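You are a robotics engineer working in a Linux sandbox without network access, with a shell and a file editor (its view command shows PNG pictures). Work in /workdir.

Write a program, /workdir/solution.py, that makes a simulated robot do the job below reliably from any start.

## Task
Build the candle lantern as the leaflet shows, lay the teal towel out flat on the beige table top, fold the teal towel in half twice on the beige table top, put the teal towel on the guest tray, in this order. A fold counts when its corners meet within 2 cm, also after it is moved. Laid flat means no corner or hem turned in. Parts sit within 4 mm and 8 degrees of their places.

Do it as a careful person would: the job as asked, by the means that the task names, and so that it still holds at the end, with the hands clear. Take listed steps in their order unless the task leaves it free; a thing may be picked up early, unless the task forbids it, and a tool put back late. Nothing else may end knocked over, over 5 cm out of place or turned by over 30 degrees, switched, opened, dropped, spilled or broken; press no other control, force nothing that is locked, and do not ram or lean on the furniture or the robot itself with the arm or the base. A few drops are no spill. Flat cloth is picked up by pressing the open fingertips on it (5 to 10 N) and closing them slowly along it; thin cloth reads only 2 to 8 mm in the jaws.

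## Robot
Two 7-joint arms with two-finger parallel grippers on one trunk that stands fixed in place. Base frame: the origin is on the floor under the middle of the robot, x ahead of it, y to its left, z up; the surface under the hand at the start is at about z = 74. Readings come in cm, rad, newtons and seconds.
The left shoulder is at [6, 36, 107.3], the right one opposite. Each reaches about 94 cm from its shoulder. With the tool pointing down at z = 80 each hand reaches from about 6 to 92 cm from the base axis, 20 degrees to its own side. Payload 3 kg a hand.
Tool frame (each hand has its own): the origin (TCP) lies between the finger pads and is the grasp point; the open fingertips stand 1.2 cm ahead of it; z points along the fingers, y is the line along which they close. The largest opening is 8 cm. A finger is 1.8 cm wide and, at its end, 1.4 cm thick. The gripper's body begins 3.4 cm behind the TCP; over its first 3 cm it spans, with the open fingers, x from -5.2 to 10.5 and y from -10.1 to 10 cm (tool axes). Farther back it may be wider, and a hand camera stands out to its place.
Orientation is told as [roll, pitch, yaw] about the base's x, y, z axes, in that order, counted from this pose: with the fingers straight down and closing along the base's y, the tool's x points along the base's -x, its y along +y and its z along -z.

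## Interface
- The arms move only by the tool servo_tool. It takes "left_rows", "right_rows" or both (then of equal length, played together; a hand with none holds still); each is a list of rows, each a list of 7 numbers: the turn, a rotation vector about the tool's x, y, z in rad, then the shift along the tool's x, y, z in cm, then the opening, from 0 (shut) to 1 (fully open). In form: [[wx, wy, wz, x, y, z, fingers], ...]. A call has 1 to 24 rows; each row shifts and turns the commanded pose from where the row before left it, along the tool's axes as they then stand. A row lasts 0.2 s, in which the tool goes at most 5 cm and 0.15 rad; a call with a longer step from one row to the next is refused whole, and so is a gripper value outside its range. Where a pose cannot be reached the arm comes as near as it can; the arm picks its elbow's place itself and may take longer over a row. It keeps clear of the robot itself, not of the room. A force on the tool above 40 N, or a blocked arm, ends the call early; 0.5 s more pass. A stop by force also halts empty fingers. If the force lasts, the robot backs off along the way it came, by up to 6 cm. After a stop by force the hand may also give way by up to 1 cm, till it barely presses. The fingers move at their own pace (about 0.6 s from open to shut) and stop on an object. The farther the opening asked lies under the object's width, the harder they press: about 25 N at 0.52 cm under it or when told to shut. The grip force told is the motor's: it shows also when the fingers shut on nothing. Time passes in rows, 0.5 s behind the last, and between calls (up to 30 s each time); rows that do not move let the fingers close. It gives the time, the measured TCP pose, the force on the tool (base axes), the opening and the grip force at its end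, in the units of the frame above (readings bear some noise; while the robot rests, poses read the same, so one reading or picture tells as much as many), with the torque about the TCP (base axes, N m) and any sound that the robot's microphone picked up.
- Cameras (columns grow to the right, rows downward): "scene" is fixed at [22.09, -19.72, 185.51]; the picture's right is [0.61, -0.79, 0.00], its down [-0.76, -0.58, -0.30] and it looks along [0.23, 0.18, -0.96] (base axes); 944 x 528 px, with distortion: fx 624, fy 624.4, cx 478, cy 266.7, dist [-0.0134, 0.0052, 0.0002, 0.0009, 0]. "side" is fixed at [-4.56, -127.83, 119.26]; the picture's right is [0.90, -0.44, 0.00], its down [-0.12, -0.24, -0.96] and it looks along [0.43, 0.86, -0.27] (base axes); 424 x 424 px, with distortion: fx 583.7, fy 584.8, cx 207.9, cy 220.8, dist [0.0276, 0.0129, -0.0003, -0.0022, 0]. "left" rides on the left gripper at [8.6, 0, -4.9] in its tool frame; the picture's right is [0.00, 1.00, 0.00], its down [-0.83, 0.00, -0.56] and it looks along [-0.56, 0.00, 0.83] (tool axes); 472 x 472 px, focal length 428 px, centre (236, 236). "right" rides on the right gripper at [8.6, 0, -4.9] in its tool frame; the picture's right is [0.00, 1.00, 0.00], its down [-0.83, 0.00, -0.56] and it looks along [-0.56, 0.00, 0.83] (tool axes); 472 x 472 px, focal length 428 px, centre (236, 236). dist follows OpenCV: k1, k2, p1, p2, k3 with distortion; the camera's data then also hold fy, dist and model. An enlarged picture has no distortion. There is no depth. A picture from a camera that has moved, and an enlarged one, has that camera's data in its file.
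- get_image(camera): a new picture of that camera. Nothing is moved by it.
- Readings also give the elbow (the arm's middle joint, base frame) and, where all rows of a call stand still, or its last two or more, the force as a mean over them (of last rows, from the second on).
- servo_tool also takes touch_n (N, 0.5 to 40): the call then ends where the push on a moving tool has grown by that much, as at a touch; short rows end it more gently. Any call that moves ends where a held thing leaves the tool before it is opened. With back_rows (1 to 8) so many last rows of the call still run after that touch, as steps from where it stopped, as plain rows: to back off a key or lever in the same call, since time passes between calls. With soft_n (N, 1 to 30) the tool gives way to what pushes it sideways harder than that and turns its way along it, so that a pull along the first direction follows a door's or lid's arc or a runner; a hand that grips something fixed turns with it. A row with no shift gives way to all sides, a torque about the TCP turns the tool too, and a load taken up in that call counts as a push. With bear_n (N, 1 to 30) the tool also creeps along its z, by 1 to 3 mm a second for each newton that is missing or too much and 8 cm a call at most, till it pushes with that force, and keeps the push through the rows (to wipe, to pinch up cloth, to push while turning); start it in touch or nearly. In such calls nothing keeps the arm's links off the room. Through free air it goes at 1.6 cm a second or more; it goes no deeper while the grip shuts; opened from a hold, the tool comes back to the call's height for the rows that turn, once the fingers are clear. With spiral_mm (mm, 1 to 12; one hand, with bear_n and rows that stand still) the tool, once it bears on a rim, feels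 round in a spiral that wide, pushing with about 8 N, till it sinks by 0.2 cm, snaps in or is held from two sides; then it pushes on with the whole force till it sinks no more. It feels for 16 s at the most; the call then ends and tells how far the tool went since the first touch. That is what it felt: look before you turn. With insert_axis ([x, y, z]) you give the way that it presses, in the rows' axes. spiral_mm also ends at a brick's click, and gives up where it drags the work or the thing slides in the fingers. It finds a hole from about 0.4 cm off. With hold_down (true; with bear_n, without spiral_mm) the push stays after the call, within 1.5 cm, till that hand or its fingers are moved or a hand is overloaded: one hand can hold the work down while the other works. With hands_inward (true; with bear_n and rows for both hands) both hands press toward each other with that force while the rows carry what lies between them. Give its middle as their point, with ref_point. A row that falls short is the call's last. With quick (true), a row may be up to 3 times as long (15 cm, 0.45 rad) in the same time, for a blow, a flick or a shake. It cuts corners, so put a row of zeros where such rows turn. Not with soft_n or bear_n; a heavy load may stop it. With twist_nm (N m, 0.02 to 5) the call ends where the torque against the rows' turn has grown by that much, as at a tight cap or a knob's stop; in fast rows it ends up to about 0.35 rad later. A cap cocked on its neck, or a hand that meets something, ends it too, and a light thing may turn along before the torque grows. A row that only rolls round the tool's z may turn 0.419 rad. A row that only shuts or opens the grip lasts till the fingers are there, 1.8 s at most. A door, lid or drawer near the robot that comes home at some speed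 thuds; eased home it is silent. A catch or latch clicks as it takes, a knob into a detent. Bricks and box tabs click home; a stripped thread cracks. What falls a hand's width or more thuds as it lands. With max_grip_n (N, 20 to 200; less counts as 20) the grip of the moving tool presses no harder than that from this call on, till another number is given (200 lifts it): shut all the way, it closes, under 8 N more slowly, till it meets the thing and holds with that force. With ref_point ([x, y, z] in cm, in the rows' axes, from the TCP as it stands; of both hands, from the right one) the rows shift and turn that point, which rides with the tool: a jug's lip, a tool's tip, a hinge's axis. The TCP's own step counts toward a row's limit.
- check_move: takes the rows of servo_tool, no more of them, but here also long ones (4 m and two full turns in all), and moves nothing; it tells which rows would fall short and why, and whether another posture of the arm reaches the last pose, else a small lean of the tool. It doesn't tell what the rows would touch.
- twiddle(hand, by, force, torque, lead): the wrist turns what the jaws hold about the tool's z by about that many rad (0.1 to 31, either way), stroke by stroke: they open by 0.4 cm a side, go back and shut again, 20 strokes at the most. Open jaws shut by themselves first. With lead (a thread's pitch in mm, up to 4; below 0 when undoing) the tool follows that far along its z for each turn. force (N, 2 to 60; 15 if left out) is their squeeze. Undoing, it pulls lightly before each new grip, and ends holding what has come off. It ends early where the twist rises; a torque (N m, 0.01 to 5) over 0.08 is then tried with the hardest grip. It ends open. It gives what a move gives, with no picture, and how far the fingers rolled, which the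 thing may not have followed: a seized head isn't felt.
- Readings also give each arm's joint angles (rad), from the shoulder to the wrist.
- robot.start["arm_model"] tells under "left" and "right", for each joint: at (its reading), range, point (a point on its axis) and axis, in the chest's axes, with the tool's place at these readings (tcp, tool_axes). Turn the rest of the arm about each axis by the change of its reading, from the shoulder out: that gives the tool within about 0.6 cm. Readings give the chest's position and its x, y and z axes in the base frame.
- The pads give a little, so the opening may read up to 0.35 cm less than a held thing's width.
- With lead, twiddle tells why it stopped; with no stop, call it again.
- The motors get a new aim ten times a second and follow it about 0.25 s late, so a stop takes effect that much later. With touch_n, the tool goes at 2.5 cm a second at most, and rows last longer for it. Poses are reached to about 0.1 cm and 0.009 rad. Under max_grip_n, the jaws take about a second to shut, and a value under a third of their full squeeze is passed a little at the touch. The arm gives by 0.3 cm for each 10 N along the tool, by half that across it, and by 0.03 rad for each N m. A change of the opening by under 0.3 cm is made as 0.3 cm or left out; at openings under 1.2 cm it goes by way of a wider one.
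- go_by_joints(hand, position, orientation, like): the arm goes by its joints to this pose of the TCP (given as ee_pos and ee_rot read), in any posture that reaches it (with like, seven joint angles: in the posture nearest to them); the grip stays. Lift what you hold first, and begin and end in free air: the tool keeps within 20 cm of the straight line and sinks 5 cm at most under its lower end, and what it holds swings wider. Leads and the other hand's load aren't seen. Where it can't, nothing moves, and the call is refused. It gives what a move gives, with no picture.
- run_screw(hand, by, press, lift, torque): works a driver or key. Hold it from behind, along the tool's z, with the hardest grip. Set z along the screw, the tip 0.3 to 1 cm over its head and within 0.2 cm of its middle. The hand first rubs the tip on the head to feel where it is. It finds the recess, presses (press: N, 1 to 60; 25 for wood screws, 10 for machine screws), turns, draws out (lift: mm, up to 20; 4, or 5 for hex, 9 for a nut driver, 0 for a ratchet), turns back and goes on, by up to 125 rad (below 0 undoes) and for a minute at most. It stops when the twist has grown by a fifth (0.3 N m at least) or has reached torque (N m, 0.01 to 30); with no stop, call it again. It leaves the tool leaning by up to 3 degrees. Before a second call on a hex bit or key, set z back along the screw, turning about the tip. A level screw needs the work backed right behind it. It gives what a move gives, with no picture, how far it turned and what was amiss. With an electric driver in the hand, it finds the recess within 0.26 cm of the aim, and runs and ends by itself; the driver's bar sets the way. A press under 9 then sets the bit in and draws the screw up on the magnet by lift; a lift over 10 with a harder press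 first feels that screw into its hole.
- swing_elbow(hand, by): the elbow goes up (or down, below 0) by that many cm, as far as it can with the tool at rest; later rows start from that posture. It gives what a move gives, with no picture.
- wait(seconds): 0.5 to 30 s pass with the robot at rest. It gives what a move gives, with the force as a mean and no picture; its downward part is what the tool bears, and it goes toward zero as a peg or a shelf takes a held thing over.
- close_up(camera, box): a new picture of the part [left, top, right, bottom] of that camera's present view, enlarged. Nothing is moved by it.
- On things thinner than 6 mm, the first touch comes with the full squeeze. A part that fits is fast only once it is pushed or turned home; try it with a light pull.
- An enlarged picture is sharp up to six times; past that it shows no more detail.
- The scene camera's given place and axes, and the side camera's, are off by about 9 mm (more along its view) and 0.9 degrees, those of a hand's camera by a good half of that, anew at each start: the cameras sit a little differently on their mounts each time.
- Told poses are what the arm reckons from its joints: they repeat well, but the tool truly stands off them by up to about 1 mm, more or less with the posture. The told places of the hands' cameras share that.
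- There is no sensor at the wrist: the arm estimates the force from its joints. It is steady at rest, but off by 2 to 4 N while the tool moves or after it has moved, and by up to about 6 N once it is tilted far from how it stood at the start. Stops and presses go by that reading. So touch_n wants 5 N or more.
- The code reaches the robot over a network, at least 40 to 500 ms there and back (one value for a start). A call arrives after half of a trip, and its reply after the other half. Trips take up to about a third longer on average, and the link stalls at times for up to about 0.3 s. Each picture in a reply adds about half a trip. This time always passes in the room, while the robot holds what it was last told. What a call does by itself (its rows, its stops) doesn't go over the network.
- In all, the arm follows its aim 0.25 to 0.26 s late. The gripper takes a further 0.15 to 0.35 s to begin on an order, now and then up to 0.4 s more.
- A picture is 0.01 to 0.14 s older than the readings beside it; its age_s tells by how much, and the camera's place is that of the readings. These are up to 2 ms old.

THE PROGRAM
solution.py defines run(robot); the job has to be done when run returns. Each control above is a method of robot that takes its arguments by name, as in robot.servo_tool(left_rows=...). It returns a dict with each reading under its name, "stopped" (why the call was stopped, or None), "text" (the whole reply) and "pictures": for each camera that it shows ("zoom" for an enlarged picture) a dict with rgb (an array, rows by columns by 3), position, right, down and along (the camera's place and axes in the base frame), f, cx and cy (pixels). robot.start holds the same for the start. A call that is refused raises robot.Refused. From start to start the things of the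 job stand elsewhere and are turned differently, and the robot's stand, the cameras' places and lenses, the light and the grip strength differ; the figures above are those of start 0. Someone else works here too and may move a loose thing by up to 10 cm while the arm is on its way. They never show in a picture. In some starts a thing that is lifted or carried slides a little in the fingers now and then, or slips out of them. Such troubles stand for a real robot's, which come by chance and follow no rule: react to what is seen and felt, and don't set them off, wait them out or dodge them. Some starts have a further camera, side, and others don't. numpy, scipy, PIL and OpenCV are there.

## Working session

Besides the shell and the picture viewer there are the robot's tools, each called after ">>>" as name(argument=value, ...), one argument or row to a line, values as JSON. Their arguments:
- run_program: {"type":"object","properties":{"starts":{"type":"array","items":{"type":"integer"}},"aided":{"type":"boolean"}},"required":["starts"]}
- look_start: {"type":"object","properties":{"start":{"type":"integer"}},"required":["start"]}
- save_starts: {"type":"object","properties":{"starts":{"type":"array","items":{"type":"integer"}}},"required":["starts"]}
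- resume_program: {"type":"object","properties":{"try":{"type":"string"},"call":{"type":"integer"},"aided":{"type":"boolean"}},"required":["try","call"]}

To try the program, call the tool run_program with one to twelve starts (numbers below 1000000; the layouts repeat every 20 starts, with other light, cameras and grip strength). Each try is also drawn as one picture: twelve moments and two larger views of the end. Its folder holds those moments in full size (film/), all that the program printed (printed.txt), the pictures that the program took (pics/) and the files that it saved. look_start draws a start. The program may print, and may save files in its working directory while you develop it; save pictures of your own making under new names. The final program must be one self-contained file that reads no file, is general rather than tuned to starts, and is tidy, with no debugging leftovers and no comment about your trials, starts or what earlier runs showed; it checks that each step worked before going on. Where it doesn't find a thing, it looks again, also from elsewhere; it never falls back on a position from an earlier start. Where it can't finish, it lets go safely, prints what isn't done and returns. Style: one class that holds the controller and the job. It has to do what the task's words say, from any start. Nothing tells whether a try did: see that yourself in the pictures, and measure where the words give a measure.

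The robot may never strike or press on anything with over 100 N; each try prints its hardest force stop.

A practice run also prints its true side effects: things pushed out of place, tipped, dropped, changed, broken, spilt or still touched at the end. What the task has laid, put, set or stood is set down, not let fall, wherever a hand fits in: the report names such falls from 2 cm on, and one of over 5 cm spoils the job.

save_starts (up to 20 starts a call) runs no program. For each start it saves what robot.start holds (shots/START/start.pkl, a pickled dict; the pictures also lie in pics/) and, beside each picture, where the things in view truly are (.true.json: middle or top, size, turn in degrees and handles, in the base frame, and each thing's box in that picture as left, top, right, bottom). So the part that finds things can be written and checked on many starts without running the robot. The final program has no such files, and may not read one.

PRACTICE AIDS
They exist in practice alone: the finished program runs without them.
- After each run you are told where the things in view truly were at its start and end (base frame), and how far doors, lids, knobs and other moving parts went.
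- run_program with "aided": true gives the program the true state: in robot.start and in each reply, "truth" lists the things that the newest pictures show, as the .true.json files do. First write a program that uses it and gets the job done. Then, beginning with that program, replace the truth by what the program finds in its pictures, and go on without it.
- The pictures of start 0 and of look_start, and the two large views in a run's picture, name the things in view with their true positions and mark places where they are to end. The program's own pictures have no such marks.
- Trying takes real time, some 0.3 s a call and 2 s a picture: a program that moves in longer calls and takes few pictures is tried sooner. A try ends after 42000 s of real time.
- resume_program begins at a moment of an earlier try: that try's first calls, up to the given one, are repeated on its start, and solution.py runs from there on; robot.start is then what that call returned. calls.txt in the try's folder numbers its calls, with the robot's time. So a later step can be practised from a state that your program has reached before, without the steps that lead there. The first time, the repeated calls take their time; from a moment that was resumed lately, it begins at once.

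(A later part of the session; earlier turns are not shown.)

```bash
cd /workdir; cat src/main.py | sed -n 1,330p
```

```text
"""Builds the candle lantern, lays the teal towel flat, folds it twice and puts it on the guest tray.

Lengths are in cm and angles in rad, in the robot's base frame. Things are found with the two hand
cameras. A step that goes wrong raises RuntimeError; the job then looks again and repeats the step.
"""
import itertools
import math
from types import SimpleNamespace as Record

import cv2
import numpy as np
from scipy import ndimage
from scipy.optimize import least_squares
from scipy.spatial.transform import Rotation

HANDS = ("left", "right")
SIDE = {"left": 1, "right": -1}
OTHER = {"left": "right", "right": "left"}
OPEN = 8.0
TABLE = 74.0
CELL = 0.2                                      # grid of the maps of the table
GRID_X, GRID_Y = np.arange(14, 104, CELL), np.arange(-76, 76, CELL)

# In the leaflet's order. Heights count from the part's foot, but seat and lip (the highest thing
# that the foot must pass on its way in) count from the table.
PARTS = {
    "cup": Record(radii=(2.9, 2.65), height=2.2, grip=2.3, seat=0.6, lip=1.6),
    "candle": Record(radii=(1.85,), height=5.2, grip=4.2, seat=1.0, lip=2.8),
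    "chimney": Record(radii=(2.6, 2.37), height=8.4, grip=6.6, seat=0.95, lip=6.5),
}
POCKET = Record(radii=(2.975,), height=1.55)
TRAY = Record(length=35.0, width=22.0, height=2.2, floor=0.6, pocket=13.5, bay=-3.5, bay_size=(26.5, 20.6))
LEAFLET = Record(width=42.0, height=26.5, depth=19.3, lean=0.49)
TOWEL = Record(length=44.6, width=29.5, thick=0.55)
TUNE = Record(gap1=6.0, shift1=0.3, gap2=7.0, force2=10.0, shift2=0.2, lean2=-0.15, end2=3.6)


def vec(*values):
    return np.array(values, float)


def unit(v):
    return v / (np.linalg.norm(v) + 1e-9)


def across(v):
    return vec(-v[1], v[0])


def heading(v):
    return math.atan2(v[1], v[0])


def wrap(angle):
    return (angle + math.pi) % (2 * math.pi) - math.pi


def above(xy, height):
    return vec(xy[0], xy[1], TABLE + height)


def attitude(yaw=0.0, pitch=0.0, roll=0.0):
    """The tool's axes, as columns, for an orientation as the robot tells it."""
    return Rotation.from_euler("xyz", [roll, pitch, yaw]).as_matrix() @ np.diag([-1.0, 1.0, -1.0])


def yaw_of(axes):
    return wrap(heading(axes[:, 1]) - math.pi / 2)


def lattice(*ranges):
    return np.stack(np.meshgrid(*ranges, indexing="ij"), -1).reshape(-1, len(ranges))


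def largest(mask):
    labels, count = ndimage.label(mask)
    return labels == 1 + np.argmax(np.bincount(labels.ravel())[1:]) if count else mask


def cells(mask):
    return np.argwhere(mask) * CELL + (GRID_X[0], GRID_Y[0])


def rectangle(points):
    """The smallest rectangle round the points: its middle, length, width and long axis."""
    middle, (length, width), angle = cv2.minAreaRect(points.astype(np.float32))
    axis = vec(math.cos(math.radians(angle)), math.sin(math.radians(angle)))
    if length < width:
        length, width, axis = width, length, across(axis)
    return Record(middle=vec(*middle), length=length + CELL, width=width + CELL, axis=axis)


# Points on the gripper's body, camera and wrist, in tool axes.
HULL = np.vstack([
    lattice(np.linspace(-5.2, 4, 5), np.linspace(-10.2, 10.2, 9), [-3.4, -7, -11]),
    lattice(np.linspace(6, 11, 3), [-3.5, 0, 3.5], [-3.4, -7, -11]),
    lattice([-7, 0, 7], [-7, 0, 7], [-16, -22, -28]),
])


class Job:
    def __init__(self, robot):
        self.robot = robot
        self.state = {}
        self.pose = {}
        self.opening = dict.fromkeys(HANDS, OPEN)
        self.mount = {hand: np.zeros(6) for hand in HANDS}    # how far each camera sits off its told place
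        self.wood = {}                                        # the table's colour in each camera
        self.places = {}                                      # where the foot of each lantern part is
        self.held = dict.fromkeys(HANDS)
        self.tray = self.pocket = self.leaflet = self.heap = None
        self.near = self.wall = None                          # the table's near and left edges
        self.note(robot.start)

    # ------------------------------------------------------------------ moving

    def note(self, reply):
        self.state.update(reply)
        for hand in HANDS:
            roll, pitch, yaw = self.state[hand + "_ee_rot"]
            self.pose[hand] = (vec(*self.state[hand + "_ee_pos"]), attitude(yaw, pitch, roll))

    def at(self, hand):
        return self.pose[hand][0]

    def gap(self, hand):
        return self.state[hand + "_finger_gap"]

    def play(self, steps, **options):
        """Plays each hand's list of (position, axes, opening), a row each; returns why it stopped."""
        count = len(next(iter(steps.values())))
        before = dict(self.pose)
        for first in range(0, count, 24):
            rows = {}
            for hand, poses in steps.items():
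                rows[hand + "_rows"] = []
                for position, axes, opening in poses[first:first + 24]:
                    old_position, old_axes = before[hand]
                    turn = Rotation.from_matrix(old_axes.T @ axes).as_rotvec()
                    shift = old_axes.T @ (position - old_position)
                    rows[hand + "_rows"].append([*turn.tolist(), *shift.tolist(), float(opening / OPEN)])
                    before[hand], self.opening[hand] = (position, axes), opening
            reply = self.robot.servo_tool(**rows, **options)
            self.note(reply)
            if reply["stopped"]:
                return reply["stopped"]
        return None

    def move(self, paths, speed=4.6, **options):
        """Takes each hand through its waypoints (position, axes, opening); what is left out stays.

        speed is in cm a row. With touch_n it returns whether the hand touched something.
        """
        keys = [{hand: (*self.pose[hand], self.opening[hand]) for hand in paths}]
        for index in range(max(map(len, paths.values()))):
            key = {}
            for hand, path in paths.items():
                given = path[index] if index < len(path) else ()
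                key[hand] = tuple(old if new is None else new
                                  for old, new in itertools.zip_longest(keys[-1][hand], given))
            keys.append(key)
        spans = [max(max(np.linalg.norm(b[hand][0] - a[hand][0]) / speed,
                         Rotation.from_matrix(a[hand][1].T @ b[hand][1]).magnitude() / 0.14, 1e-3)
                     for hand in paths) for a, b in zip(keys, keys[1:])]
        marks = np.r_[0, np.cumsum(spans)]
        weights = np.ones(math.ceil(marks[-1] + 1))
        weights[[0, -1]] = 0.5
        steps = {hand: [] for hand in paths}
        for mark in np.cumsum(weights) / weights.sum() * marks[-1]:
            index = int(np.clip(np.searchsorted(marks, mark) - 1, 0, len(spans) - 1))
            share = (mark - marks[index]) / spans[index]
            for hand in paths:
                (start, axes, _), (end, end_axes, opening) = keys[index][hand], keys[index + 1][hand]
                turn = Rotation.from_rotvec(Rotation.from_matrix(axes.T @ end_axes).as_rotvec() * share)
                steps[hand].append((start + (end - start) * share, axes @ turn.as_matrix(), opening))
        stopped = self.play(steps, **options)
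        if stopped and "as was asked" not in stopped:
            raise RuntimeError(stopped)
        return bool(stopped)

    def rise(self, hands, by, speed=3.0):
        self.move({hand: [(self.at(hand) + (0, 0, by),)] for hand in hands}, speed)

    def travel(self, goals, height=20.0):
        """Takes each hand to its (position, axes, opening), going up before it goes across."""
        self.move({hand: [(above(self.at(hand), max(self.at(hand)[2] - TABLE, min(height, goal[0][2] - TABLE))),), goal]
                   for hand, goal in goals.items()})

    def fingers(self, hands, openings, **options):
        return self.play({hand: [(*self.pose[hand], opening) for opening in openings] for hand in hands}, **options)

    def park(self, hand):
        """Lifts a hand out of the way and gives its arm a plain posture, the elbow over the shoulder."""
        home = vec(58, min(self.wall - 15, 42) if hand == "left" else -38, TABLE + 44)
        if np.linalg.norm(self.at(hand) - home) > 2:
            self.travel({hand: (home, attitude(), OPEN)})
        if abs(self.state[hand + "_joint angles"][2]) > 0.3:
            swing = -SIDE[hand] * heading(home[:2] - (6, 36 * SIDE[hand]))
            try:
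                self.note(self.robot.go_by_joints(hand=hand, position=home.tolist(), orientation=[0, 0, 0],
                                                  like=[swing, -0.1, 0, 2.1, 0, 1.1, swing]))
            except self.robot.Refused:
                pass

    @staticmethod
    def strain(hand, position, axes):
        """How far a pose lies outside what the arm reaches with ease; 0 inside."""
        shoulder, forward = vec(6, 36 * SIDE[hand], 107.3), axes[:, 2]
        arm = position - 20.7 * forward - shoulder
        reach = np.linalg.norm(arm - 8.8 * unit(arm - (arm @ forward) * forward))
        roll = wrap(SIDE[hand] * (yaw_of(axes) - heading(arm)) + 0.8)
        return max(0, 23 - reach, reach - 70.5, -SIDE[hand] * position[1] - 23) + 10 * max(0, abs(roll) - 2.6)

    def room(self, position, axes, ignore=None):
        """The least distance between the gripper's body at a pose and the things round it."""
        points = position + HULL @ axes.T
        xy, height = points[:, :2], points[:, 2] - TABLE
        gaps = [height + 0.5, self.wall - points[:, 1],
                np.maximum(np.linalg.norm(xy - self.pocket[:2], axis=1) - 4, height - 10)]
        for name, foot in self.places.items():
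            if name != ignore:
                gaps.append(np.maximum(np.linalg.norm(xy - foot[:2], axis=1) - PARTS[name].radii[0] - 0.7,
                                       points[:, 2] - foot[2] - PARTS[name].height + 0.7))
        along, side = np.abs((xy - self.tray.middle) @ np.c_[self.tray.axis, across(self.tray.axis)]).T
        gaps.append(np.max([along - TRAY.length / 2, side - TRAY.width / 2, height - TRAY.height + 0.7], 0))
        depth, side = ((xy - self.leaflet.foot) @ np.c_[self.leaflet.back, across(self.leaflet.back)]).T
        gaps.append(np.max([np.abs(side) - LEAFLET.width / 2, depth - LEAFLET.depth, height - LEAFLET.height,
                            height * math.sin(LEAFLET.lean) - depth * math.cos(LEAFLET.lean)], 0))
        return np.min(gaps)

    def stance(self, hand, position, yaws, pitches=(0, 0.15, -0.15, 0.3, 0.45), ignore=None):
        """The best axes for working at a position; yaws maps each allowed yaw to what it costs."""
        choices = []
        for (yaw, cost), pitch in itertools.product(yaws.items(), pitches):
            axes = attitude(yaw, pitch)
            cost += 2 * abs(pitch) + 2 * self.strain(hand, position, axes)
            cost += 2 * max(0, 2 - self.room(position, axes, ignore))
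            choices.append(Record(cost=cost, axes=axes, yaw=yaw, pitch=pitch))
        return min(choices, key=lambda choice: choice.cost)

    @staticmethod
    def viewpoint(target, height, pitch, yaw=0.0):
        """The open hand's pose from which its camera, so high over a point, has that point in the middle."""
        axes = attitude(yaw, pitch)
        sight = axes @ (-0.561, 0, 0.828)
        return target + sight * height / sight[2] - axes @ (8.6, 0, -4.9), axes, OPEN

    # ------------------------------------------------------------------ seeing

    def look(self, hand):
        """A picture with its colour gradients, its colours relative to the wood, and where no finger is."""
        picture = self.robot.get_image(camera=hand)["pictures"][hand]
        rgb = picture["rgb"].astype(np.float32)
        red, green, blue = cv2.split(np.log(cv2.GaussianBlur(rgb, (0, 0), 0.9) + 8))
        tint = np.dstack([red - green, blue - green, green])
        if hand not in self.wood:
            self.wood[hand] = np.median(tint[(tint[..., 0] > 0.05) & (tint[..., 1] < -0.2)
                                             & (green >= np.median(green))], 0)
        smooth = np.log(cv2.GaussianBlur(rgb, (0, 0), 1.2) + 20)
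        free = np.ones(green.shape, np.float32)
        slot = int(max(0, 18 * self.gap(hand) - 25))
        free[355:, :236 - slot] = free[355:, 236 + slot:] = 0
        return Record(hand=hand, picture=picture, tint=tint - self.wood[hand], free=free,
                      slopes=[cv2.Sobel(smooth, -1, dx, 1 - dx, scale=0.125) for dx in (1, 0)])

    def in_camera(self, view, points, mount=None):
        """Points of the base frame in the camera's own axes."""
        mount = self.mount[view.hand] if mount is None else mount
        axes = np.array([view.picture[name] for name in ("right", "down", "along")], float)
        origin = view.picture["position"] + mount[:3] @ axes
        return (points - origin) @ (Rotation.from_rotvec(mount[3:]).as_matrix() @ axes).T

    def pixels(self, view, points):
        local = self.in_camera(view, points)
        centre = view.picture["cx"], view.picture["cy"]
        return (view.picture["f"] * local[..., :2] / np.maximum(local[..., 2:], 1) + centre).astype(np.float32)

    def chart(self, view, height):
        """A view as a map of the level plane at that height: three layers of colour, and where it saw."""
        pixels = self.pixels(view, lattice(GRID_X, GRID_Y, [TABLE + height])).reshape(len(GRID_X), -1, 2)
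        seen = cv2.remap(view.free, pixels, None, cv2.INTER_LINEAR) > 0.99
        return *cv2.split(cv2.remap(view.tint, pixels, None, cv2.INTER_LINEAR)), seen

    def ring_scores(self, view, radii, centres, angles):
        """How clearly the view shows level circles of these radii round each centre, from 0 to 1."""
        spokes = np.c_[np.cos(angles), np.sin(angles), 0 * angles]
        ring = np.vstack([radius * spokes for radius in radii])
        tangents = np.cross((0, 0, 0.02), ring)
        scores = []
        for batch in np.array_split(centres, 1 + len(centres) // 5000):
            pixels = self.pixels(view, batch[:, None] + ring)
            way = self.pixels(view, batch[:, None] + ring + tangents) - pixels
            way /= np.linalg.norm(way, axis=-1, keepdims=True) + 1e-9
            slope_u, slope_v = (cv2.remap(slope, pixels, None, cv2.INTER_LINEAR) for slope in view.slopes)
            edge = np.maximum(0, np.linalg.norm(slope_u * way[..., 1:] - slope_v * way[..., :1], axis=-1)
                              - np.linalg.norm(slope_u * way[..., :1] + slope_v * way[..., 1:], axis=-1))
            scores.append((edge / (edge + 0.025)).mean(1))
        return np.concatenate(scores)

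    def fit_ring(self, view, radii, guess, span, depth=0.0, angles=np.linspace(0, 2 * math.pi, 48, endpoint=False)):
        """The centre of the best ring within span of a guess (and depth of its height), and its score."""
        step = 0.1
        for _ in range(3):
            centres = guess + lattice(*(np.arange(-round(s / step), round(s / step) + 1) * step
                                        for s in (span, span, depth)))
            scores = self.ring_scores(view, radii, centres, angles)
            guess, span, depth, step = centres[scores.argmax()], step, min(depth, step), step / 3
        return guess, scores.max()

    def calibrate(self, hand, radii, centre, views):
        """Finds how the camera sits on its mount from views of one ring at a known height."""
        sightings = []
        for view in views:
            seen, score = self.fit_ring(view, radii, centre, 1.8, 1.0)
            if score > 0.4:
                sightings.append((view, self.in_camera(view, seen)))

        def misfit(unknowns):
            parts = [unknowns[:3] / 0.35, unknowns[3:6] / 0.006]
            for view, seen in sightings:
                local = self.in_camera(view, vec(*unknowns[6:], centre[2]), unknowns[:6])
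                parts.append((local[:2] - seen[:2] * local[2] / seen[2]) / (0.01 + 0.001 * seen[2]))
                parts.append([(local[2] - seen[2]) / (0.05 + 0.0006 * seen[2] ** 2)])
            return np.concatenate(parts)

        if len(sightings) < 3:
            return False
        fit = least_squares(misfit, np.r_[np.zeros(6), centre[:2]], x_scale=[1, 1, 1, 0.02, 0.02, 0.02, 1, 1])
        if np.abs(fit.fun).max() > 5:
            return False
```

View /workdir/v/a.png

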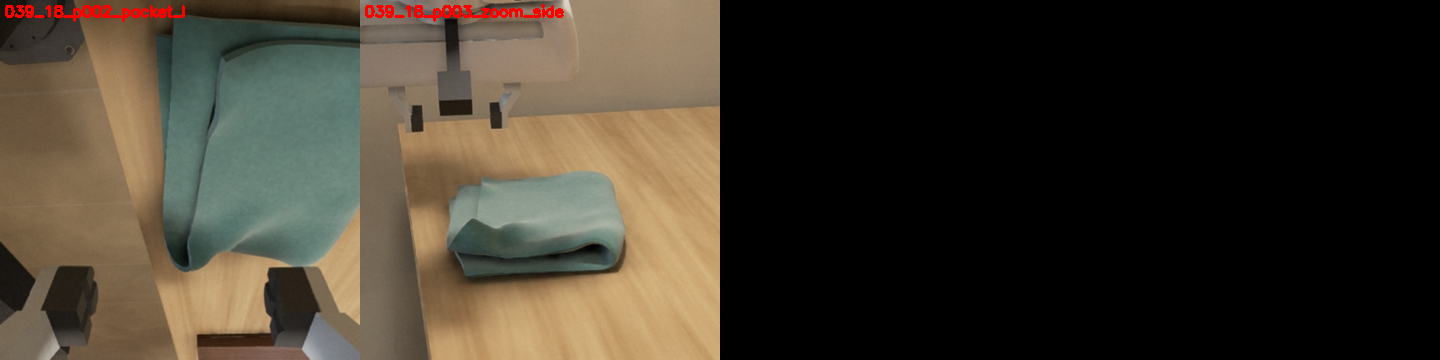

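```bash
cd /workdir; cat src/main.py | sed -n 330,660p
```

```text
            return False
        self.mount[hand] = fit.x[:6]
        return True

    def views_from(self, hand, poses):
        for pose in poses:
            self.travel({hand: pose})
            yield self.look(hand)

    def find_tray(self):
        """Finds the dark tray and the pocket at its far end; returns the view that showed them."""
        spots = [(55, -40), (50, -50), (62, -30), (48, -25), (66, -48)]
        if self.tray:
            spots.insert(0, self.tray.middle)
        for view in self.views_from("right", [self.viewpoint(above(spot, 0), 55, 0.3) for spot in spots]):
            red, blue, light, seen = self.chart(view, TRAY.height)
            dark = ndimage.binary_closing(seen & (red + blue > 0.13) & (red > 0) & (light < -0.35), iterations=2)
            dark = largest(ndimage.binary_opening(ndimage.binary_fill_holes(dark), iterations=3))
            if not dark.any():
                continue
            tray = rectangle(cells(dark))
            if abs(tray.length - TRAY.length) < 2.5 and abs(tray.width - TRAY.width) < 2.5:
                tray.axis *= np.sign(tray.axis[0])
                self.tray = tray
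                self.pocket = above(tray.middle + TRAY.pocket * tray.axis, POCKET.height)
                return view
        raise RuntimeError("the tray was not found")

    def find_edges(self, views):
        """Finds the table's near and left edges, where the wood gives way to grey."""
        greys = []
        for view in views:
            red, blue, _, seen = self.chart(view, 0)
            greys.append(np.ma.masked_array(blue - red, ~seen))
        grey = np.ma.mean(np.ma.stack(greys), 0)

        def edge(band, axis, places, outward):
            profile = np.where(band.count(axis) > 25, np.ma.median(band, axis).filled(0), np.nan)
            shown = ~np.isnan(profile)
            wood = largest(ndimage.binary_closing(shown & (np.nan_to_num(profile) < 0.09), iterations=3))
            return outward * np.max(outward * places[wood])

        self.near = edge(grey[:, GRID_Y > self.tray.middle[1] + 15], 1, GRID_X, -1)
        self.wall = edge(grey[(GRID_X > self.near + 2) & (GRID_X < self.near + 32)], 0, GRID_Y, 1)

    def find_leaflet(self, views):
        """Finds the foot of the standing leaflet: a line with wood before it and paper behind it."""
        votes = 0
        for view in views:
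            red, blue, _, seen = self.chart(view, 0)
            paper = (blue - red > 0.3) & (red + blue / 2 > -0.12)
            votes = votes + seen * (1.0 * paper - (np.abs(blue - red) < 0.12))
        votes = np.sign(votes).astype(np.float32)[::2, ::2]
        offsets = lattice(*[np.arange(-65, 66) * 2 * CELL] * 2)
        best = (0, None, None)
        for angle in np.radians(np.arange(-30, 31, 1.5)):
            back = vec(math.cos(angle), math.sin(angle))
            depth, side = offsets @ back, np.abs(offsets @ across(back)) - LEAFLET.width / 2
            inside = (depth > 0) & (depth < 2) & (side < 0)
            kernel = (2.0 * inside - ((np.abs(depth) < 2) & (side < 3))).reshape(131, 131)
            scores = cv2.filter2D(votes, -1, kernel / np.abs(kernel).sum(), borderType=cv2.BORDER_CONSTANT)
            row, column = np.unravel_index(scores.argmax(), scores.shape)
            if scores.max() > best[0]:
                best = scores.max(), vec(GRID_X[2 * row], GRID_Y[2 * column]), back
        if best[0] > 0.6:
            self.leaflet = Record(foot=best[1], back=best[2])
        return best[0]

    def find_parts(self, names, views):
        """Finds standing parts by their rims, which agree between the views only at the right height."""
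        ground = lattice(np.arange(self.near + 1, self.near + 58, 0.3), np.arange(-62, self.wall, 0.3))
        shape = (len(np.unique(ground[:, 0])), -1)
        angles = np.linspace(0, 2 * math.pi, 20, endpoint=False)
        found = {}
        for name in names:
            part = PARTS[name]
            centres = np.c_[ground, np.full(len(ground), TABLE + part.height)]
            total, count = np.zeros(len(ground)), np.zeros(len(ground))
            for view in views:
                inner = ndimage.minimum_filter(view.free, 41, mode="constant")
                column, row = np.clip(self.pixels(view, centres), 0, len(inner) - 1).astype(int).T
                seen = inner[row, column] > 0
                if seen.any():
                    scores = np.zeros(len(ground))
                    scores[seen] = self.ring_scores(view, part.radii[:1], centres[seen], angles)
                    total += seen * np.log(ndimage.maximum_filter(scores.reshape(shape), 3).ravel() + 0.02)
                    count += seen
            scores = np.exp((total + math.log(0.4)) / (count + 1))
            scores[(count < 2) | (np.linalg.norm(ground - self.pocket[:2], axis=1) < 5)] = 0
            for other, foot in {**self.places, **found}.items():
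                if other in found or other not in names:
                    scores[np.linalg.norm(ground - foot[:2], axis=1) < 4] = 0
            print('   score',name,round(scores.max(),2))
            if scores.max() > 0.5:
                found[name] = above(ground[scores.argmax()], 0)
        self.places.update(found)
        return found

    def part_views(self):
        """Views of the left part of the table, where the lantern's parts are laid out."""
        left = min(self.wall - 22, 43)
        spots = [(20, left - 14), (20, left), (32, left - 3), (32, left - 17)]
        return list(self.views_from("left", [self.viewpoint(above((self.near + x, y), 0), 52, 0.45)
                                             for x, y in spots]))

    def survey(self):
        """Finds the tray, the table's edges, the leaflet and the parts, and calibrates both cameras."""
        self.travel({"left": self.viewpoint(above((46, 28), 0), 56, 0.5)})
        far_view = self.find_tray()
        self.find_edges([self.look("left")])
        views = self.part_views()
        self.find_edges(views)
        for shift in (0, 8, -8):
            spot = above((self.near + 34 + shift, self.tray.middle[1] + 26), 0)
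            views += self.views_from("right", [self.viewpoint(spot, 52, 0.3)])
            self.find_leaflet(views)
            if self.leaflet:
                break
        else:
            raise RuntimeError("the leaflet was not found")
        self.find_parts(list(PARTS), views[:4])
        for _ in range(3):
            poses = [self.viewpoint(self.pocket, *stance)
                     for stance in ((19, 0.4, 0), (10, 0, 0), (13, 0, 1.3), (18, 0, 0.2), (13, 0, -1.5))]
            poses = [pose for pose in poses if self.strain("right", *pose[:2]) < 1]
            if self.calibrate("right", POCKET.radii, self.pocket, [far_view, *self.views_from("right", poses)]):
                break
            far_view = self.find_tray()
        else:
            raise RuntimeError("the tray's pocket was not found")
        self.find_tray()
        self.park("right")
        for name in sorted(self.places, key=lambda name: np.linalg.norm(self.places[name][:2] - (55, 25))):
            rim = self.places[name] + (0, 0, PARTS[name].height)
            poses = [self.viewpoint(rim, 20, *stance) for stance in ((0.2, -1.0), (0.2, 0), (0.2, 1.0), (0, 0.5))]
            poses = [pose for pose in poses if self.strain("left", *pose[:2]) < 1 and self.room(*pose[:2]) > 2]
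            if len(poses) > 2 and self.calibrate("left", PARTS[name].radii, rim, list(self.views_from("left", poses[:3]))):
                break

    def find_towel(self, view, height=0.4):
        """The towel's outline in a view: its points, area and rectangle, and its tips, sharpest first."""
        red, blue, _, seen = self.chart(view, height)
        mask = ndimage.binary_opening(seen & (red + blue / 2 < -0.15) & (red < -0.2))
        mask = largest(ndimage.binary_fill_holes(ndimage.binary_closing(mask, iterations=2)))
        points = cells(mask)
        if len(points) * CELL ** 2 < 15:
            return None
        disc = cv2.getStructuringElement(cv2.MORPH_ELLIPSE, (25, 25)).astype(np.float32)
        angles = 360 * cv2.filter2D((mask | ~seen).astype(np.float32), -1, disc / disc.sum())
        rim = mask & ~ndimage.binary_erosion(mask) & (angles < 155)
        tips = []
        for angle, point in sorted(zip(angles[rim], cells(rim)), key=lambda pair: pair[0]):
            if all(np.linalg.norm(point - tip.point) > 2.6 for tip in tips):
                inward = unit(points[np.linalg.norm(points - point, axis=1) < 4.5].mean(0) - point)
                tips.append(Record(point=point, inward=inward, angle=float(angle)))
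        return Record(points=points, area=len(points) * CELL ** 2, tips=tips, box=rectangle(points),
                      whole=not (ndimage.binary_dilation(mask, iterations=3) & ~seen).any())

    # ------------------------------------------------------------------ the lantern

    def sight_ring(self, hand, radii, guess, axes):
        """Hovers over a ring and measures its centre, always from the same place in the tool's axes."""
        for _ in range(3):
            self.travel({hand: (guess - axes @ (2.5, 0, 13), axes)})
            view = self.look(hand)
            centre, score = self.fit_ring(view, radii, guess, 2.0)
            if score < 0.45:
                return None, view
            if np.linalg.norm(centre - guess) < 0.8:
                break
            guess = centre
        return centre, view

    def foot_offset(self, view, name):
        """How far along the tool's x a held part's foot stands, by the arc that faces the camera."""
        part, (position, axes) = PARTS[name], self.pose[view.hand]
        angles = heading(axes[:, 0]) + np.linspace(-1.15, 1.15, 48)
        foot, score = self.fit_ring(view, part.radii[:1], position - (0, 0, part.grip), 0.9, angles=angles)
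        return (foot - position)[:2] @ axes[:2, 0] if score > 0.4 else None

    def search(self, name):
        """Looks for a part that is not where it was, first on the left and then round the tray."""
        self.places.pop(name, None)
        self.park("right")
        if self.find_parts([name], self.part_views()):
            return
        self.park("left")
        spots = [(20, 50), (32, 44), (32, 26), (20, 22), (20, 4), (32, 0)]
        poses = [self.viewpoint(above((self.near + x, min(self.tray.middle[1] + y, 10)), 0), 52, 0.4) for x, y in spots]
        if not self.find_parts([name], list(self.views_from("right", poses))):
            raise RuntimeError(f"the {name} was not found standing")

    def part_stance(self, hand, name, foot, pitches):
        yaws = {yaw: 0.4 * abs(yaw) for yaw in np.arange(-1.8, 1.81, 0.2)}
        return self.stance(hand, foot + (0, 0, PARTS[name].grip), yaws, pitches, ignore=name)

    def pick(self, hand, name):
        """Takes a part by its sides and lifts it a little. It looks twice on the way down."""
        part, foot = PARTS[name], self.places[name]
        stance = self.part_stance(hand, name, foot, (0, 0.15, 0.3, 0.45, -0.15) if hand == "left" else (0,))
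        self.opening[hand] = OPEN
        rim, _ = self.sight_ring(hand, part.radii, foot + (0, 0, part.height), stance.axes)
        if rim is not None:
            self.move({hand: [(rim + (0, 0, 6),), (rim + (0, 0, 3),)]}, 3)
            nearer, score = self.fit_ring(self.look(hand), part.radii, rim, 1.0)
        if rim is None or score < 0.4 or np.linalg.norm(nearer - rim) > 0.6:
            del self.places[name]
            raise RuntimeError(f"the {name} is no longer where it was")
        self.places[name] = foot = rim - (0, 0, part.height)
        grip = foot + (0, 0, part.grip)
        if self.move({hand: [(grip,)]}, 0.5, touch_n=9) and self.at(hand)[2] > grip[2] + 0.4:
            raise RuntimeError(f"the fingers met something on the way down to the {name}")
        self.fingers([hand], [0])
        if not -0.6 < self.gap(hand) - 2 * part.radii[0] < 0.3:
            raise RuntimeError(f"the fingers missed the {name}")
        self.held[hand] = name
        expected = (foot - self.at(hand))[:2] @ self.pose[hand][1][:2, 0]
        seen = self.foot_offset(self.look(hand), name) if hand == "right" else None
        del self.places[name]
        self.rise([hand], 1.5, 1.0)
        return Record(pitch=stance.pitch, bias=seen - expected if seen is not None and abs(seen - expected) < 0.35 else 0)

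    def free_spot(self, hands):
        """A place on the table, away from the other things, that these hands reach."""
        def freedom(xy):
            gaps = [np.linalg.norm(xy - foot[:2]) - 9 for foot in self.places.values()]
            gaps.append(np.linalg.norm(self.heap - xy, axis=1).min() - 5)
            gaps += [4 - 2 * self.strain(hand, above(xy, height), attitude()) for hand in hands for height in (3, 20)]
            return min(gaps) - 0.02 * np.linalg.norm(xy - self.at(hands[0])[:2]) - 0.2 * max(0, xy[1] - 14)

        spots = lattice(self.near + np.arange(7, 29, 2), np.arange(self.tray.middle[1] + 20, self.wall - 14, 2))
        return above(max(spots, key=freedom), 0)

    def set_down(self, hand, foot, pitch=0.0):
        name = self.held[hand]
        grip = foot + (0, 0, PARTS[name].grip)
        axes = self.part_stance(hand, name, foot, (pitch,)).axes
        self.travel({hand: (grip + (0, 0, 10), axes)})
        self.move({hand: [(grip + (0, 0, 1.5),)]}, 3)
        self.move({hand: [(grip - (0, 0, 0.6),)]}, 0.3, touch_n=6)
        self.fingers([hand], [OPEN])
        self.held[hand], self.places[name] = None, foot
        self.rise([hand], 12)

    def insert(self, name, bias):
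        """Lowers the held part into its seat, lets go once it is home, and checks how it stands."""
        part, cup = PARTS[name], PARTS["cup"]
        radii, height = (POCKET.radii, POCKET.height) if name == "cup" else (cup.radii, cup.seat + cup.height)
        axes = attitude()
        self.travel({"right": (above(self.pocket[:2] - 14 * self.tray.axis + (0, 15), part.grip + 9), axes)})
        for _ in range(4):
            target, view = self.sight_ring("right", radii, above(self.pocket, height), axes)
            if target is None:
                raise RuntimeError(f"the seat of the {name} is no longer where it was")
            self.pocket = above(target, POCKET.height)
            offset = self.foot_offset(view, name)
            if offset is None or abs(offset - bias) > 0.7:
                raise RuntimeError(f"the {name} has slid in the fingers")
            home = above(target - (offset - bias) * axes[:, 0], part.seat + part.grip)
            self.move({"right": [(above(home, part.lip + part.grip + 3),), (above(home, part.lip + part.grip + 1),)]}, 2.5)
            self.move({"right": [(home - (0, 0, 0.5),)]}, 0.4, touch_n=6)
            if 0.35 < self.at("right")[2] - home[2] < 2.3:
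                self.fingers(["right"], [0, 0], bear_n=8, spiral_mm=3)
            if abs(self.at("right")[2] - home[2]) < 0.35:
                break
            self.rise(["right"], part.lip + 1, 1.5)
        else:
            raise RuntimeError(f"the {name} does not go into its seat")
        self.fingers(["right"], [OPEN])
        self.held["right"], self.places[name] = None, above(target, part.seat)
        self.move({"right": [(above(self.at("right"), part.seat + part.height + 3),)]}, 2)
        if not self.seated(name):
            raise RuntimeError(f"the {name} does not stand in its seat")
        del self.places[name]

    def seated(self, name):
        part = PARTS[name]
        rim, _ = self.sight_ring("right", part.radii, above(self.pocket, part.seat + part.height), attitude())
        return rim is not None and np.linalg.norm((rim - self.pocket)[:2]) < 0.55

    def build_lantern(self):
        self.survey()
        self.heap = self.look_at_towel().points[::20]
        for name in PARTS:
            for _ in range(6):
                try:
                    if name not in self.places:
                        self.search(name)
                    if self.strain("right", self.places[name] + (3, 3, 20), attitude()) > 0:
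                        self.park("right")
                        pitch = self.pick("left", name).pitch
                        self.set_down("left", self.free_spot(HANDS), pitch)
                    self.park("left")
                    self.insert(name, self.pick("right", name).bias)
                    break
                except RuntimeError as trouble:
                    print(f"Setback: {trouble}")
                    self.let_go()
                    self.park("left")
                    self.find_tray()
            else:
                raise RuntimeError(f"the {name} could not be put in its place")

    # ------------------------------------------------------------------ the towel

    @property
    def bench(self):
        """The free stretch of table between the tray, the leaflet and the robot."""
        right = self.tray.middle[1] + (np.abs(self.tray.axis) @ (TRAY.width, TRAY.length)) / 2
        ends = [self.leaflet.foot + side * LEAFLET.width / 2 * across(self.leaflet.back) for side in (-1, 1)]
        return Record(near=max(self.near + 2.5, 31), far=min(end[0] for end in ends), right=right,
                      middle=max(0, right + 29.5))

    def look_at_towel(self, spot=None, height=58):
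        """Looks for the towel with the right hand, moving on till it sees all of it."""
        bench = self.bench
        self.park("left")
        middle = vec(bench.near + 14, bench.middle)
        spots = [middle if spot is None else spot, middle + (8, -25), middle + (8, 15), self.tray.middle]
        towel = None
        for _ in range(5):
            pose = self.viewpoint(above(spots.pop(0) + (0.11 * height, 0), 0), height, 0.4)
            pose[0][1] = min(pose[0][1], 14)
            self.travel({"right": pose})
            towel = self.find_towel(self.look("right")) or towel
            if towel and towel.whole:
                break
            if towel:
                spots.insert(0, towel.box.middle)
                height = 60
            if not spots:
```

```bash
cd /workdir; cat src/main.py | sed -n 660,993p
```

```text
            if not spots:
                break
        if not towel:
            raise RuntimeError("the towel was not found")
        return towel

    def pinch(self, grips, opening=5.0, force=10.0, layers=1, start=6.5):
        """Presses the open fingertips on the cloth and closes them slowly along it; grips maps each
        hand to a spot and its axes. Returns the hands that came up without that many layers."""
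        self.move({hand: [(above(xy, start + 3), axes, opening), (above(xy, start),)]
                   for hand, (xy, axes) in grips.items()}, 3)
        resting = np.mean([self.state[hand + "_wrist_force"][2] for hand in grips])
        self.move({hand: [(above(xy, 1.05 + TOWEL.thick * layers ** 0.85),)] for hand, (xy, _) in grips.items()},
                  0.5, touch_n=8)
        openings = [opening] * 3 + list(np.arange(opening - 0.36, 0.65 + 0.55 * layers, -0.36)) + [0]
        while self.fingers(grips, openings, bear_n=force + float(np.clip(resting - 0.5, -1.5, 2.5))) and len(openings) > 1:
            widest = max(self.gap(hand) for hand in grips)
            openings = [value for value in openings[1:-1] if value < widest - 0.1] + [0]
        for hand in grips:
            self.opening[hand], self.held[hand] = 0, "towel"
        goals = {hand: [(self.at(hand) + (0, 0, 2.5),)] for hand in grips}
        try:
            self.move(goals, 1.5)
        except RuntimeError:
            self.move(goals, 1.5)
        missed = [hand for hand in grips if self.gap(hand) < {1: 0.15, 2: 0.85, 4: 1.3}[layers]]
        for hand in missed:
            self.held[hand] = None
        return missed

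    def release(self, hands, opening=4.0, pull=vec(0, 0)):
        self.play({hand: [(self.at(hand) + (*(pull * share), 0), self.pose[hand][1], opening * share)
                          for share in (1 / 3, 2 / 3, 1, 1)] for hand in hands})
        for hand in hands:
            self.held[hand] = None
        self.rise(hands, 8)

    def check_hold(self, hands):
        if any(self.gap(hand) < 0.1 for hand in hands):
            raise RuntimeError("the towel slipped out of the fingers")

    def tip_grip(self, hand, tip, closing, inset=3.2, turn=0.0):
        """Where and how to pinch a tip, the fingers closing about along the given direction."""
        xy = tip.point + inset * tip.inward
        yaws = {}
        for flip, (skew, cost) in itertools.product((-1, 1), ((0, 0), (-0.4, 1), (0.4, 1), (-0.8, 2), (0.8, 2), (1.57, 3))):
            yaw = wrap(heading(closing) + flip * math.pi / 2 + skew)
            yaws[yaw] = cost + 0.5 * abs(wrap(yaw + turn + 0.3)) + 3 * max(0, abs(wrap(yaw + turn)) - 1.9)
        stance = self.stance(hand, above(xy, 1.6), yaws)
        stance.xy = xy
        return stance

    def take_tip(self, hand, tip):
        """Pinches a tip of the towel after a closer look; returns the way the cloth ran from it."""
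        for attempt in range(4):
            grip = self.tip_grip(hand, tip, tip.inward)
            self.travel({hand: (above(tip.point + 2 * tip.inward, 16), grip.axes, OPEN)})
            towel = self.find_towel(self.look(hand))
            tips = [seen for seen in (towel.tips if towel else []) if np.linalg.norm(seen.point - tip.point) < 4 + attempt]
            if not tips:
                break
            tip = min(tips, key=lambda seen: np.linalg.norm(seen.point - tip.point) + seen.angle / 30)
            grip = self.tip_grip(hand, tip, across(tip.inward) if attempt % 2 else tip.inward, 3.2 + 0.6 * attempt)
            if not self.pinch({hand: (grip.xy, grip.axes)}, 6.0 if attempt else 5.0):
                return wrap(heading(tip.inward) - grip.yaw)
        raise RuntimeError("a tip of the towel could not be pinched")

    def stretch(self, span, yaws):
        """Lifts the towel with both hands and draws it taut; returns how far apart the hands are."""
        bench = self.bench
        self.move({hand: [(above(self.at(hand), max(12, self.at(hand)[2] - TABLE)),),
                          (above((bench.near + 22, bench.middle + SIDE[hand] * span / 2), 34), attitude(yaws[hand]))]
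                   for hand in HANDS})
        for _ in range(3):
            self.check_hold(HANDS)
            self.move({hand: [(above((bench.near + 22, bench.middle + SIDE[hand] * 27), 34),)] for hand in HANDS},
                      0.5, touch_n=5)
            span = self.at("left")[1] - self.at("right")[1]
            if span > 53 or self.state["right_wrist_force"][1] - self.state["left_wrist_force"][1] > 4:
                break
        self.check_hold(HANDS)
        return span

    def drape(self, ends, way, length, run, low):
        """Lays hanging cloth of that length down while drawing it along a way; ends maps each hand to the
        spot and axes where it stops. The hem meets the table in motion, so that it trails out."""
        self.move({hand: [(above(self.at(hand), max(length + 2, self.at(hand)[2] - TABLE)),),
                          (above(xy - way * run, length + 1.2), axes)] for hand, (xy, axes) in ends.items()}, 3)
        self.note(self.robot.wait(seconds=1.5))
        self.check_hold(ends)
        curve = [(run - 3, length + 0.3), (run - 11, length - 2.5), (min(0.45 * length, 0.4 * run), 0.6 * length),
                 (3, low + 2.2), (0, low)]
        self.move({hand: [(above(xy - way * back, height),) for back, height in curve]
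                   for hand, (xy, _) in ends.items()}, 4.8)

    def spread(self, span, yaws):
        """Lays the towel, held taut in both hands, out on the bench from the far side to the near."""
        bench, ends = self.bench, {}
        for hand in HANDS:
            xy = vec(bench.near + 2.5, bench.middle + SIDE[hand] * (span - 1.2) / 2)
            ends[hand] = xy, self.stance(hand, above(xy, 2.4), {yaws[hand]: 0}).axes
        self.drape(ends, vec(-1, 0), 26.5, min(33, bench.far - bench.near - 3), 2.4)
        self.release(HANDS)

    def spread_by_diagonal(self, towel):
        """Hangs the towel by a tip and takes the tip that hangs lowest, till both are opposite corners."""
        bench = self.bench
        x, y = max(bench.near + 16, 46), bench.middle

        def hand_for(tip):
            return "left" if tip.point[1] > y + 4 else "right"

        if not towel.tips:
            raise RuntimeError("the towel shows no tip to take")
        tip = min(towel.tips, key=lambda tip: tip.angle / 25 + self.tip_grip(hand_for(tip), tip, tip.inward).cost)
        hand = hand_for(tip)
        self.park(OTHER[hand])
        runs = {hand: self.take_tip(hand, tip)}
        self.rise([hand], 6)
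        for _ in range(4):
            free, side = OTHER[hand], SIDE[hand]
            paths = {hand: [(above((x, y - side * 8), 58), attitude(0, -0.9))]}
            if self.held[free]:
                paths[free] = [(above((x, y - side * 22), 22), attitude())]
                self.move(paths)
                self.move({free: [(self.at(free) + (0, -side * 3, 2), None, 5.0)]})
                self.held[free] = None
                self.park(free)
            else:
                self.move(paths)
                self.note(self.robot.wait(seconds=0.5))
            self.move({hand: [(above((x, y + side * 6), 40), attitude(0, -0.6)), (above((x, y + side * 27), 22), attitude())],
                       free: [(), self.viewpoint(above((x, y - side * 6), 0), 40, 0.3)]})
            self.check_hold([hand])
            tail = self.find_towel(self.look(free))
            if not tail or not tail.tips:
                raise RuntimeError("the towel's hanging end was not found")
            runs[free] = self.take_tip(free, min(tail.tips, key=lambda tip: side * tip.point[1]))
            yaws = {key: float(np.clip(wrap(-SIDE[key] * math.pi / 2 - runs[key]), -1.5, 1.5)) for key in HANDS}
            span = self.stretch(np.linalg.norm(self.at("left") - self.at("right")), yaws)
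            if span > 45:
                break
            hand = free
        self.spread(span, yaws)

    def long_edge(self, towel):
        """The two tips that most look like the ends of a long edge, with a grip for each; or None."""
        choices = []
        for left, right in itertools.permutations([tip for tip in towel.tips if tip.angle < 135], 2):
            edge = left.point - right.point
            misfit = np.linalg.norm(edge) - TOWEL.length
            if edge[1] > 25 and -5 < misfit < 2.5:
                turn = math.pi / 2 - heading(edge)
                tips = {"left": left, "right": right}
                grips = {hand: self.tip_grip(hand, tips[hand], across(edge), turn=turn) for hand in HANDS}
                cost = abs(misfit) + sum(abs(tips[hand].angle - 108) / 10 + grips[hand].cost / 2 for hand in HANDS)
                choices.append(Record(cost=cost + 0.02 * (left.point[0] + right.point[0]), tips=tips, grips=grips, turn=turn))
        return min(choices, key=lambda choice: choice.cost, default=None)

    def spread_by_edge(self, edge):
        grips = {hand: (grip.xy, grip.axes) for hand, grip in edge.grips.items()}
        self.travel({hand: (above(xy, 20), axes, 5.0) for hand, (xy, axes) in grips.items()})
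        missed = HANDS
        for extra in (0, 0.9, 1.8):
            missed = self.pinch({hand: (grips[hand][0] + extra * edge.tips[hand].inward, grips[hand][1])
                                 for hand in missed}, 5.0 + extra / 2, start=4.5)
            if not missed:
                break
        else:
            raise RuntimeError("a corner of the towel could not be pinched")
        yaws = {hand: wrap(grip.yaw + edge.turn) for hand, grip in edge.grips.items()}
        self.spread(self.stretch(min(np.linalg.norm(self.at("left") - self.at("right")), 38), yaws), yaws)

    def lies_flat(self, towel):
        """Whether the outline is that of the whole towel, with four square corners, all on the table."""
        box = towel.box
        corners = [box.middle + a * box.length / 2 * box.axis + b * box.width / 2 * across(box.axis)
                   for a in (-1, 1) for b in (-1, 1)]
        square = all(any(tip.angle < 124 and np.linalg.norm(tip.point - corner) < 2.2 for tip in towel.tips)
                     for corner in corners)
        return (square and towel.area > 0.965 * TOWEL.length * TOWEL.width and abs(box.axis[1]) > 0.85
                and towel.points[:, 0].min() > self.near - 0.3)

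    def flatten(self):
        """Spreads the towel till it lies flat; returns its outline."""
        edge_tries = 0
        for _ in range(10):
            towel = self.look_at_towel()
            if self.lies_flat(towel):
                return towel
            try:
                edge = self.long_edge(towel) if edge_tries < 3 else None
                edge_tries = edge_tries + 1 if edge else 0
                if edge:
                    self.spread_by_edge(edge)
                else:
                    self.spread_by_diagonal(towel)
            except RuntimeError as trouble:
                print(f"Setback: {trouble}")
                self.let_go()
        raise RuntimeError("the towel could not be laid flat")

    @staticmethod
    def midline(towel, axis, along):
        """The point half way across the towel, so far along an axis from its middle."""
        lengthwise, crosswise = ((towel.points - towel.box.middle) @ np.c_[axis, across(axis)]).T
        return towel.box.middle + along * axis + crosswise[np.abs(lengthwise - along) < 2].mean() * across(axis)

    @staticmethod
    def leftward(towel):
        """The axis of the towel's rectangle that points most to the left."""
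        axis = max((towel.box.axis, across(towel.box.axis)), key=lambda axis: abs(axis[1]))
        return axis * np.sign(axis[1])

    def check_fold(self, towel, length, width):
        if not (-3 < towel.box.length - length < 2.2 and -2 < towel.box.width - width < 2.0
                and towel.area > 0.88 * towel.box.length * towel.box.width):
            raise RuntimeError(f"the folded towel measures {towel.box.length:.1f} by {towel.box.width:.1f} cm")

    def first_fold(self, towel):
        """Lifts the towel by its short midline, so that it hangs double, and lays it down to the right."""
        outward, grips, ends = -across(self.leftward(towel)), {}, {}
        x, reach = min(max(self.near + 16.5, 45), self.bench.far - 16), TOWEL.width / 2 - 3.2
        lean = max((0.1, 0.2, 0.3), key=lambda pitch: pitch - self.strain("left", above((x + reach + 2, -4), 3), attitude(0, pitch)))
        for hand, pitch in (("left", lean), ("right", lean - 0.35)):
            xy = self.midline(towel, outward, SIDE[hand] * reach) + TUNE.shift1 * across(outward)
            grips[hand] = xy, attitude(heading(outward), pitch)
            ends[hand] = vec(x + SIDE[hand] * reach, -4), attitude(0, pitch)
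        self.travel({hand: (above(xy, 18) + (0, 6 * SIDE[hand], 0), axes, TUNE.gap1) for hand, (xy, axes) in grips.items()})
        if self.pinch(grips, TUNE.gap1, start=3.2):
            raise RuntimeError("the towel's midline could not be pinched")
        self.drape(ends, vec(0, -1), 22.2, 26, 3.0)
        self.release(HANDS)
        half = self.look_at_towel(vec(x, 6), 50)
        self.check_fold(half, TOWEL.width, TOWEL.length / 2)
        return half

    def second_fold(self, half):
        """Lifts the folded towel by its midline and lays it down with the new fold toward the robot."""
        axis, grips, ends = self.leftward(half), {}, {}
        nose, y = max(self.near + 8, 37), 4
        for hand in HANDS:
            along = SIDE[hand] * (half.box.width / 2 - 3.6)
            lean = attitude(-SIDE[hand] * math.pi / 2, TUNE.lean2)
            grips[hand] = (self.midline(half, axis, along) - TUNE.shift2 * across(axis) - 1.5 * lean[:2, 2],
                           attitude(heading(axis) - math.pi / 2 - SIDE[hand] * math.pi / 2, TUNE.lean2))
            ends[hand] = vec(nose, y + along) - 1.5 * lean[:2, 2], lean
        self.travel({hand: (above(xy, 18), axes, TUNE.gap2) for hand, (xy, axes) in grips.items()})
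        if self.pinch(grips, TUNE.gap2, TUNE.force2, layers=2, start=3.8):
            raise RuntimeError("the pinch did not take both layers")
        self.drape(ends, vec(-1, 0), 14.8, min(23.6, self.bench.far - 2 - nose), TUNE.end2)
        self.release(HANDS, 5.0)
        packet = self.look_at_towel(vec(nose + 7, y), 42)
        self.check_fold(packet, TOWEL.length / 2, TOWEL.width / 2)
        return packet

    def put_on_tray(self, packet):
        """Lifts the folded towel near its fold and lays it into the tray's bay, away from the lantern."""
        axis = self.leftward(packet)
        xy = self.midline(packet, axis, 7 - packet.box.length / 2)
        axes = attitude(heading(axis) - math.pi / 2)
        self.travel({"right": (above(xy, 16), axes, 7.4)})
        if self.pinch({"right": (xy, axes)}, 7.4, 11.0, layers=4, start=5.5):
            raise RuntimeError("the pinch did not take all four layers")
        bay = self.tray.middle + TRAY.bay * self.tray.axis

        def over_bay(along, height):
            return above(bay + along * self.tray.axis, height)

        self.move({"right": [(above(xy + 2 * axis, 9),), (above(xy + 5 * axis, 19),),
                             (over_bay(2, 20) + (0, 12, 0), attitude(heading(self.tray.axis) - math.pi / 2)),
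                             (over_bay(4, 19.5),), (over_bay(7, 18.2),)]}, 2.5)
        self.note(self.robot.wait(seconds=1.5))
        self.check_hold(["right"])
        self.move({"right": [(over_bay(*point),) for point in ((5.5, 17.4), (0.5, 14.7), (-3.8, 7.5), (-5.2, 5.2))]}, 3)
        self.move({"right": [(over_bay(-5.2, 3.4),)]}, 0.5, touch_n=7)
        self.fingers(["right"], [0, 0, *np.linspace(2.4, OPEN, 10), OPEN], bear_n=7)
        self.held["right"] = None
        self.rise(["right"], 8, 2)
        packet = self.look_at_towel(bay, 42)
        self.check_fold(packet, TOWEL.length / 2, TOWEL.width / 2)
        extent = np.abs((packet.points - bay) @ np.c_[self.tray.axis, across(self.tray.axis)]).max(0)
        if np.any(extent > np.array(TRAY.bay_size) / 2 + 1):
            raise RuntimeError("the towel does not lie within the tray")

    def serve_towel(self):
        for _ in range(4):
            towel = self.flatten()
            try:
                self.put_on_tray(self.second_fold(self.first_fold(towel)))
                return
            except RuntimeError as trouble:
                print(f"Setback: {trouble}")
                self.let_go()
        raise RuntimeError("the towel could not be folded and laid on the tray")

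    # ------------------------------------------------------------------ the job

    def let_go(self):
        """Sets down whatever the hands still hold and lifts them clear."""
        for hand in HANDS:
            if self.gap(hand) < 0.1:
                self.held[hand] = None
            if self.held[hand] in PARTS:
                self.set_down(hand, self.free_spot([hand]), math.asin(self.pose[hand][1][2, 0]))
        holding = [hand for hand in HANDS if self.held[hand]]
        if holding:
            bench = self.bench
            spots = {hand: (bench.near + 10, bench.middle + SIDE[hand] * 14) for hand in holding}
            self.travel({hand: (above(xy, 20), attitude()) for hand, xy in spots.items()})
            self.move({hand: [(above(xy, 4),)] for hand, xy in spots.items()}, 0.5, touch_n=8)
            self.release(holding)
        for hand in HANDS:
            if self.at(hand)[2] < TABLE + 16:
                if 0.1 < self.gap(hand) < OPEN - 0.5:
                    self.fingers([hand], [min(OPEN, self.gap(hand) + 3)])
                self.rise([hand], 10)

    def run(self):
        steps = [("the lantern", self.build_lantern), ("the towel", self.serve_towel)]
        while steps:
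            try:
                steps[0][1]()
                steps.pop(0)
            except (RuntimeError, self.robot.Refused) as trouble:
                print(f"Not done: {' and '.join(name for name, _ in steps)} ({trouble}).")
                self.let_go()
                return
        self.park("right")
        print("Done: the lantern is built and the folded towel lies on the tray.")


def run(robot):
    Job(robot).run()
```

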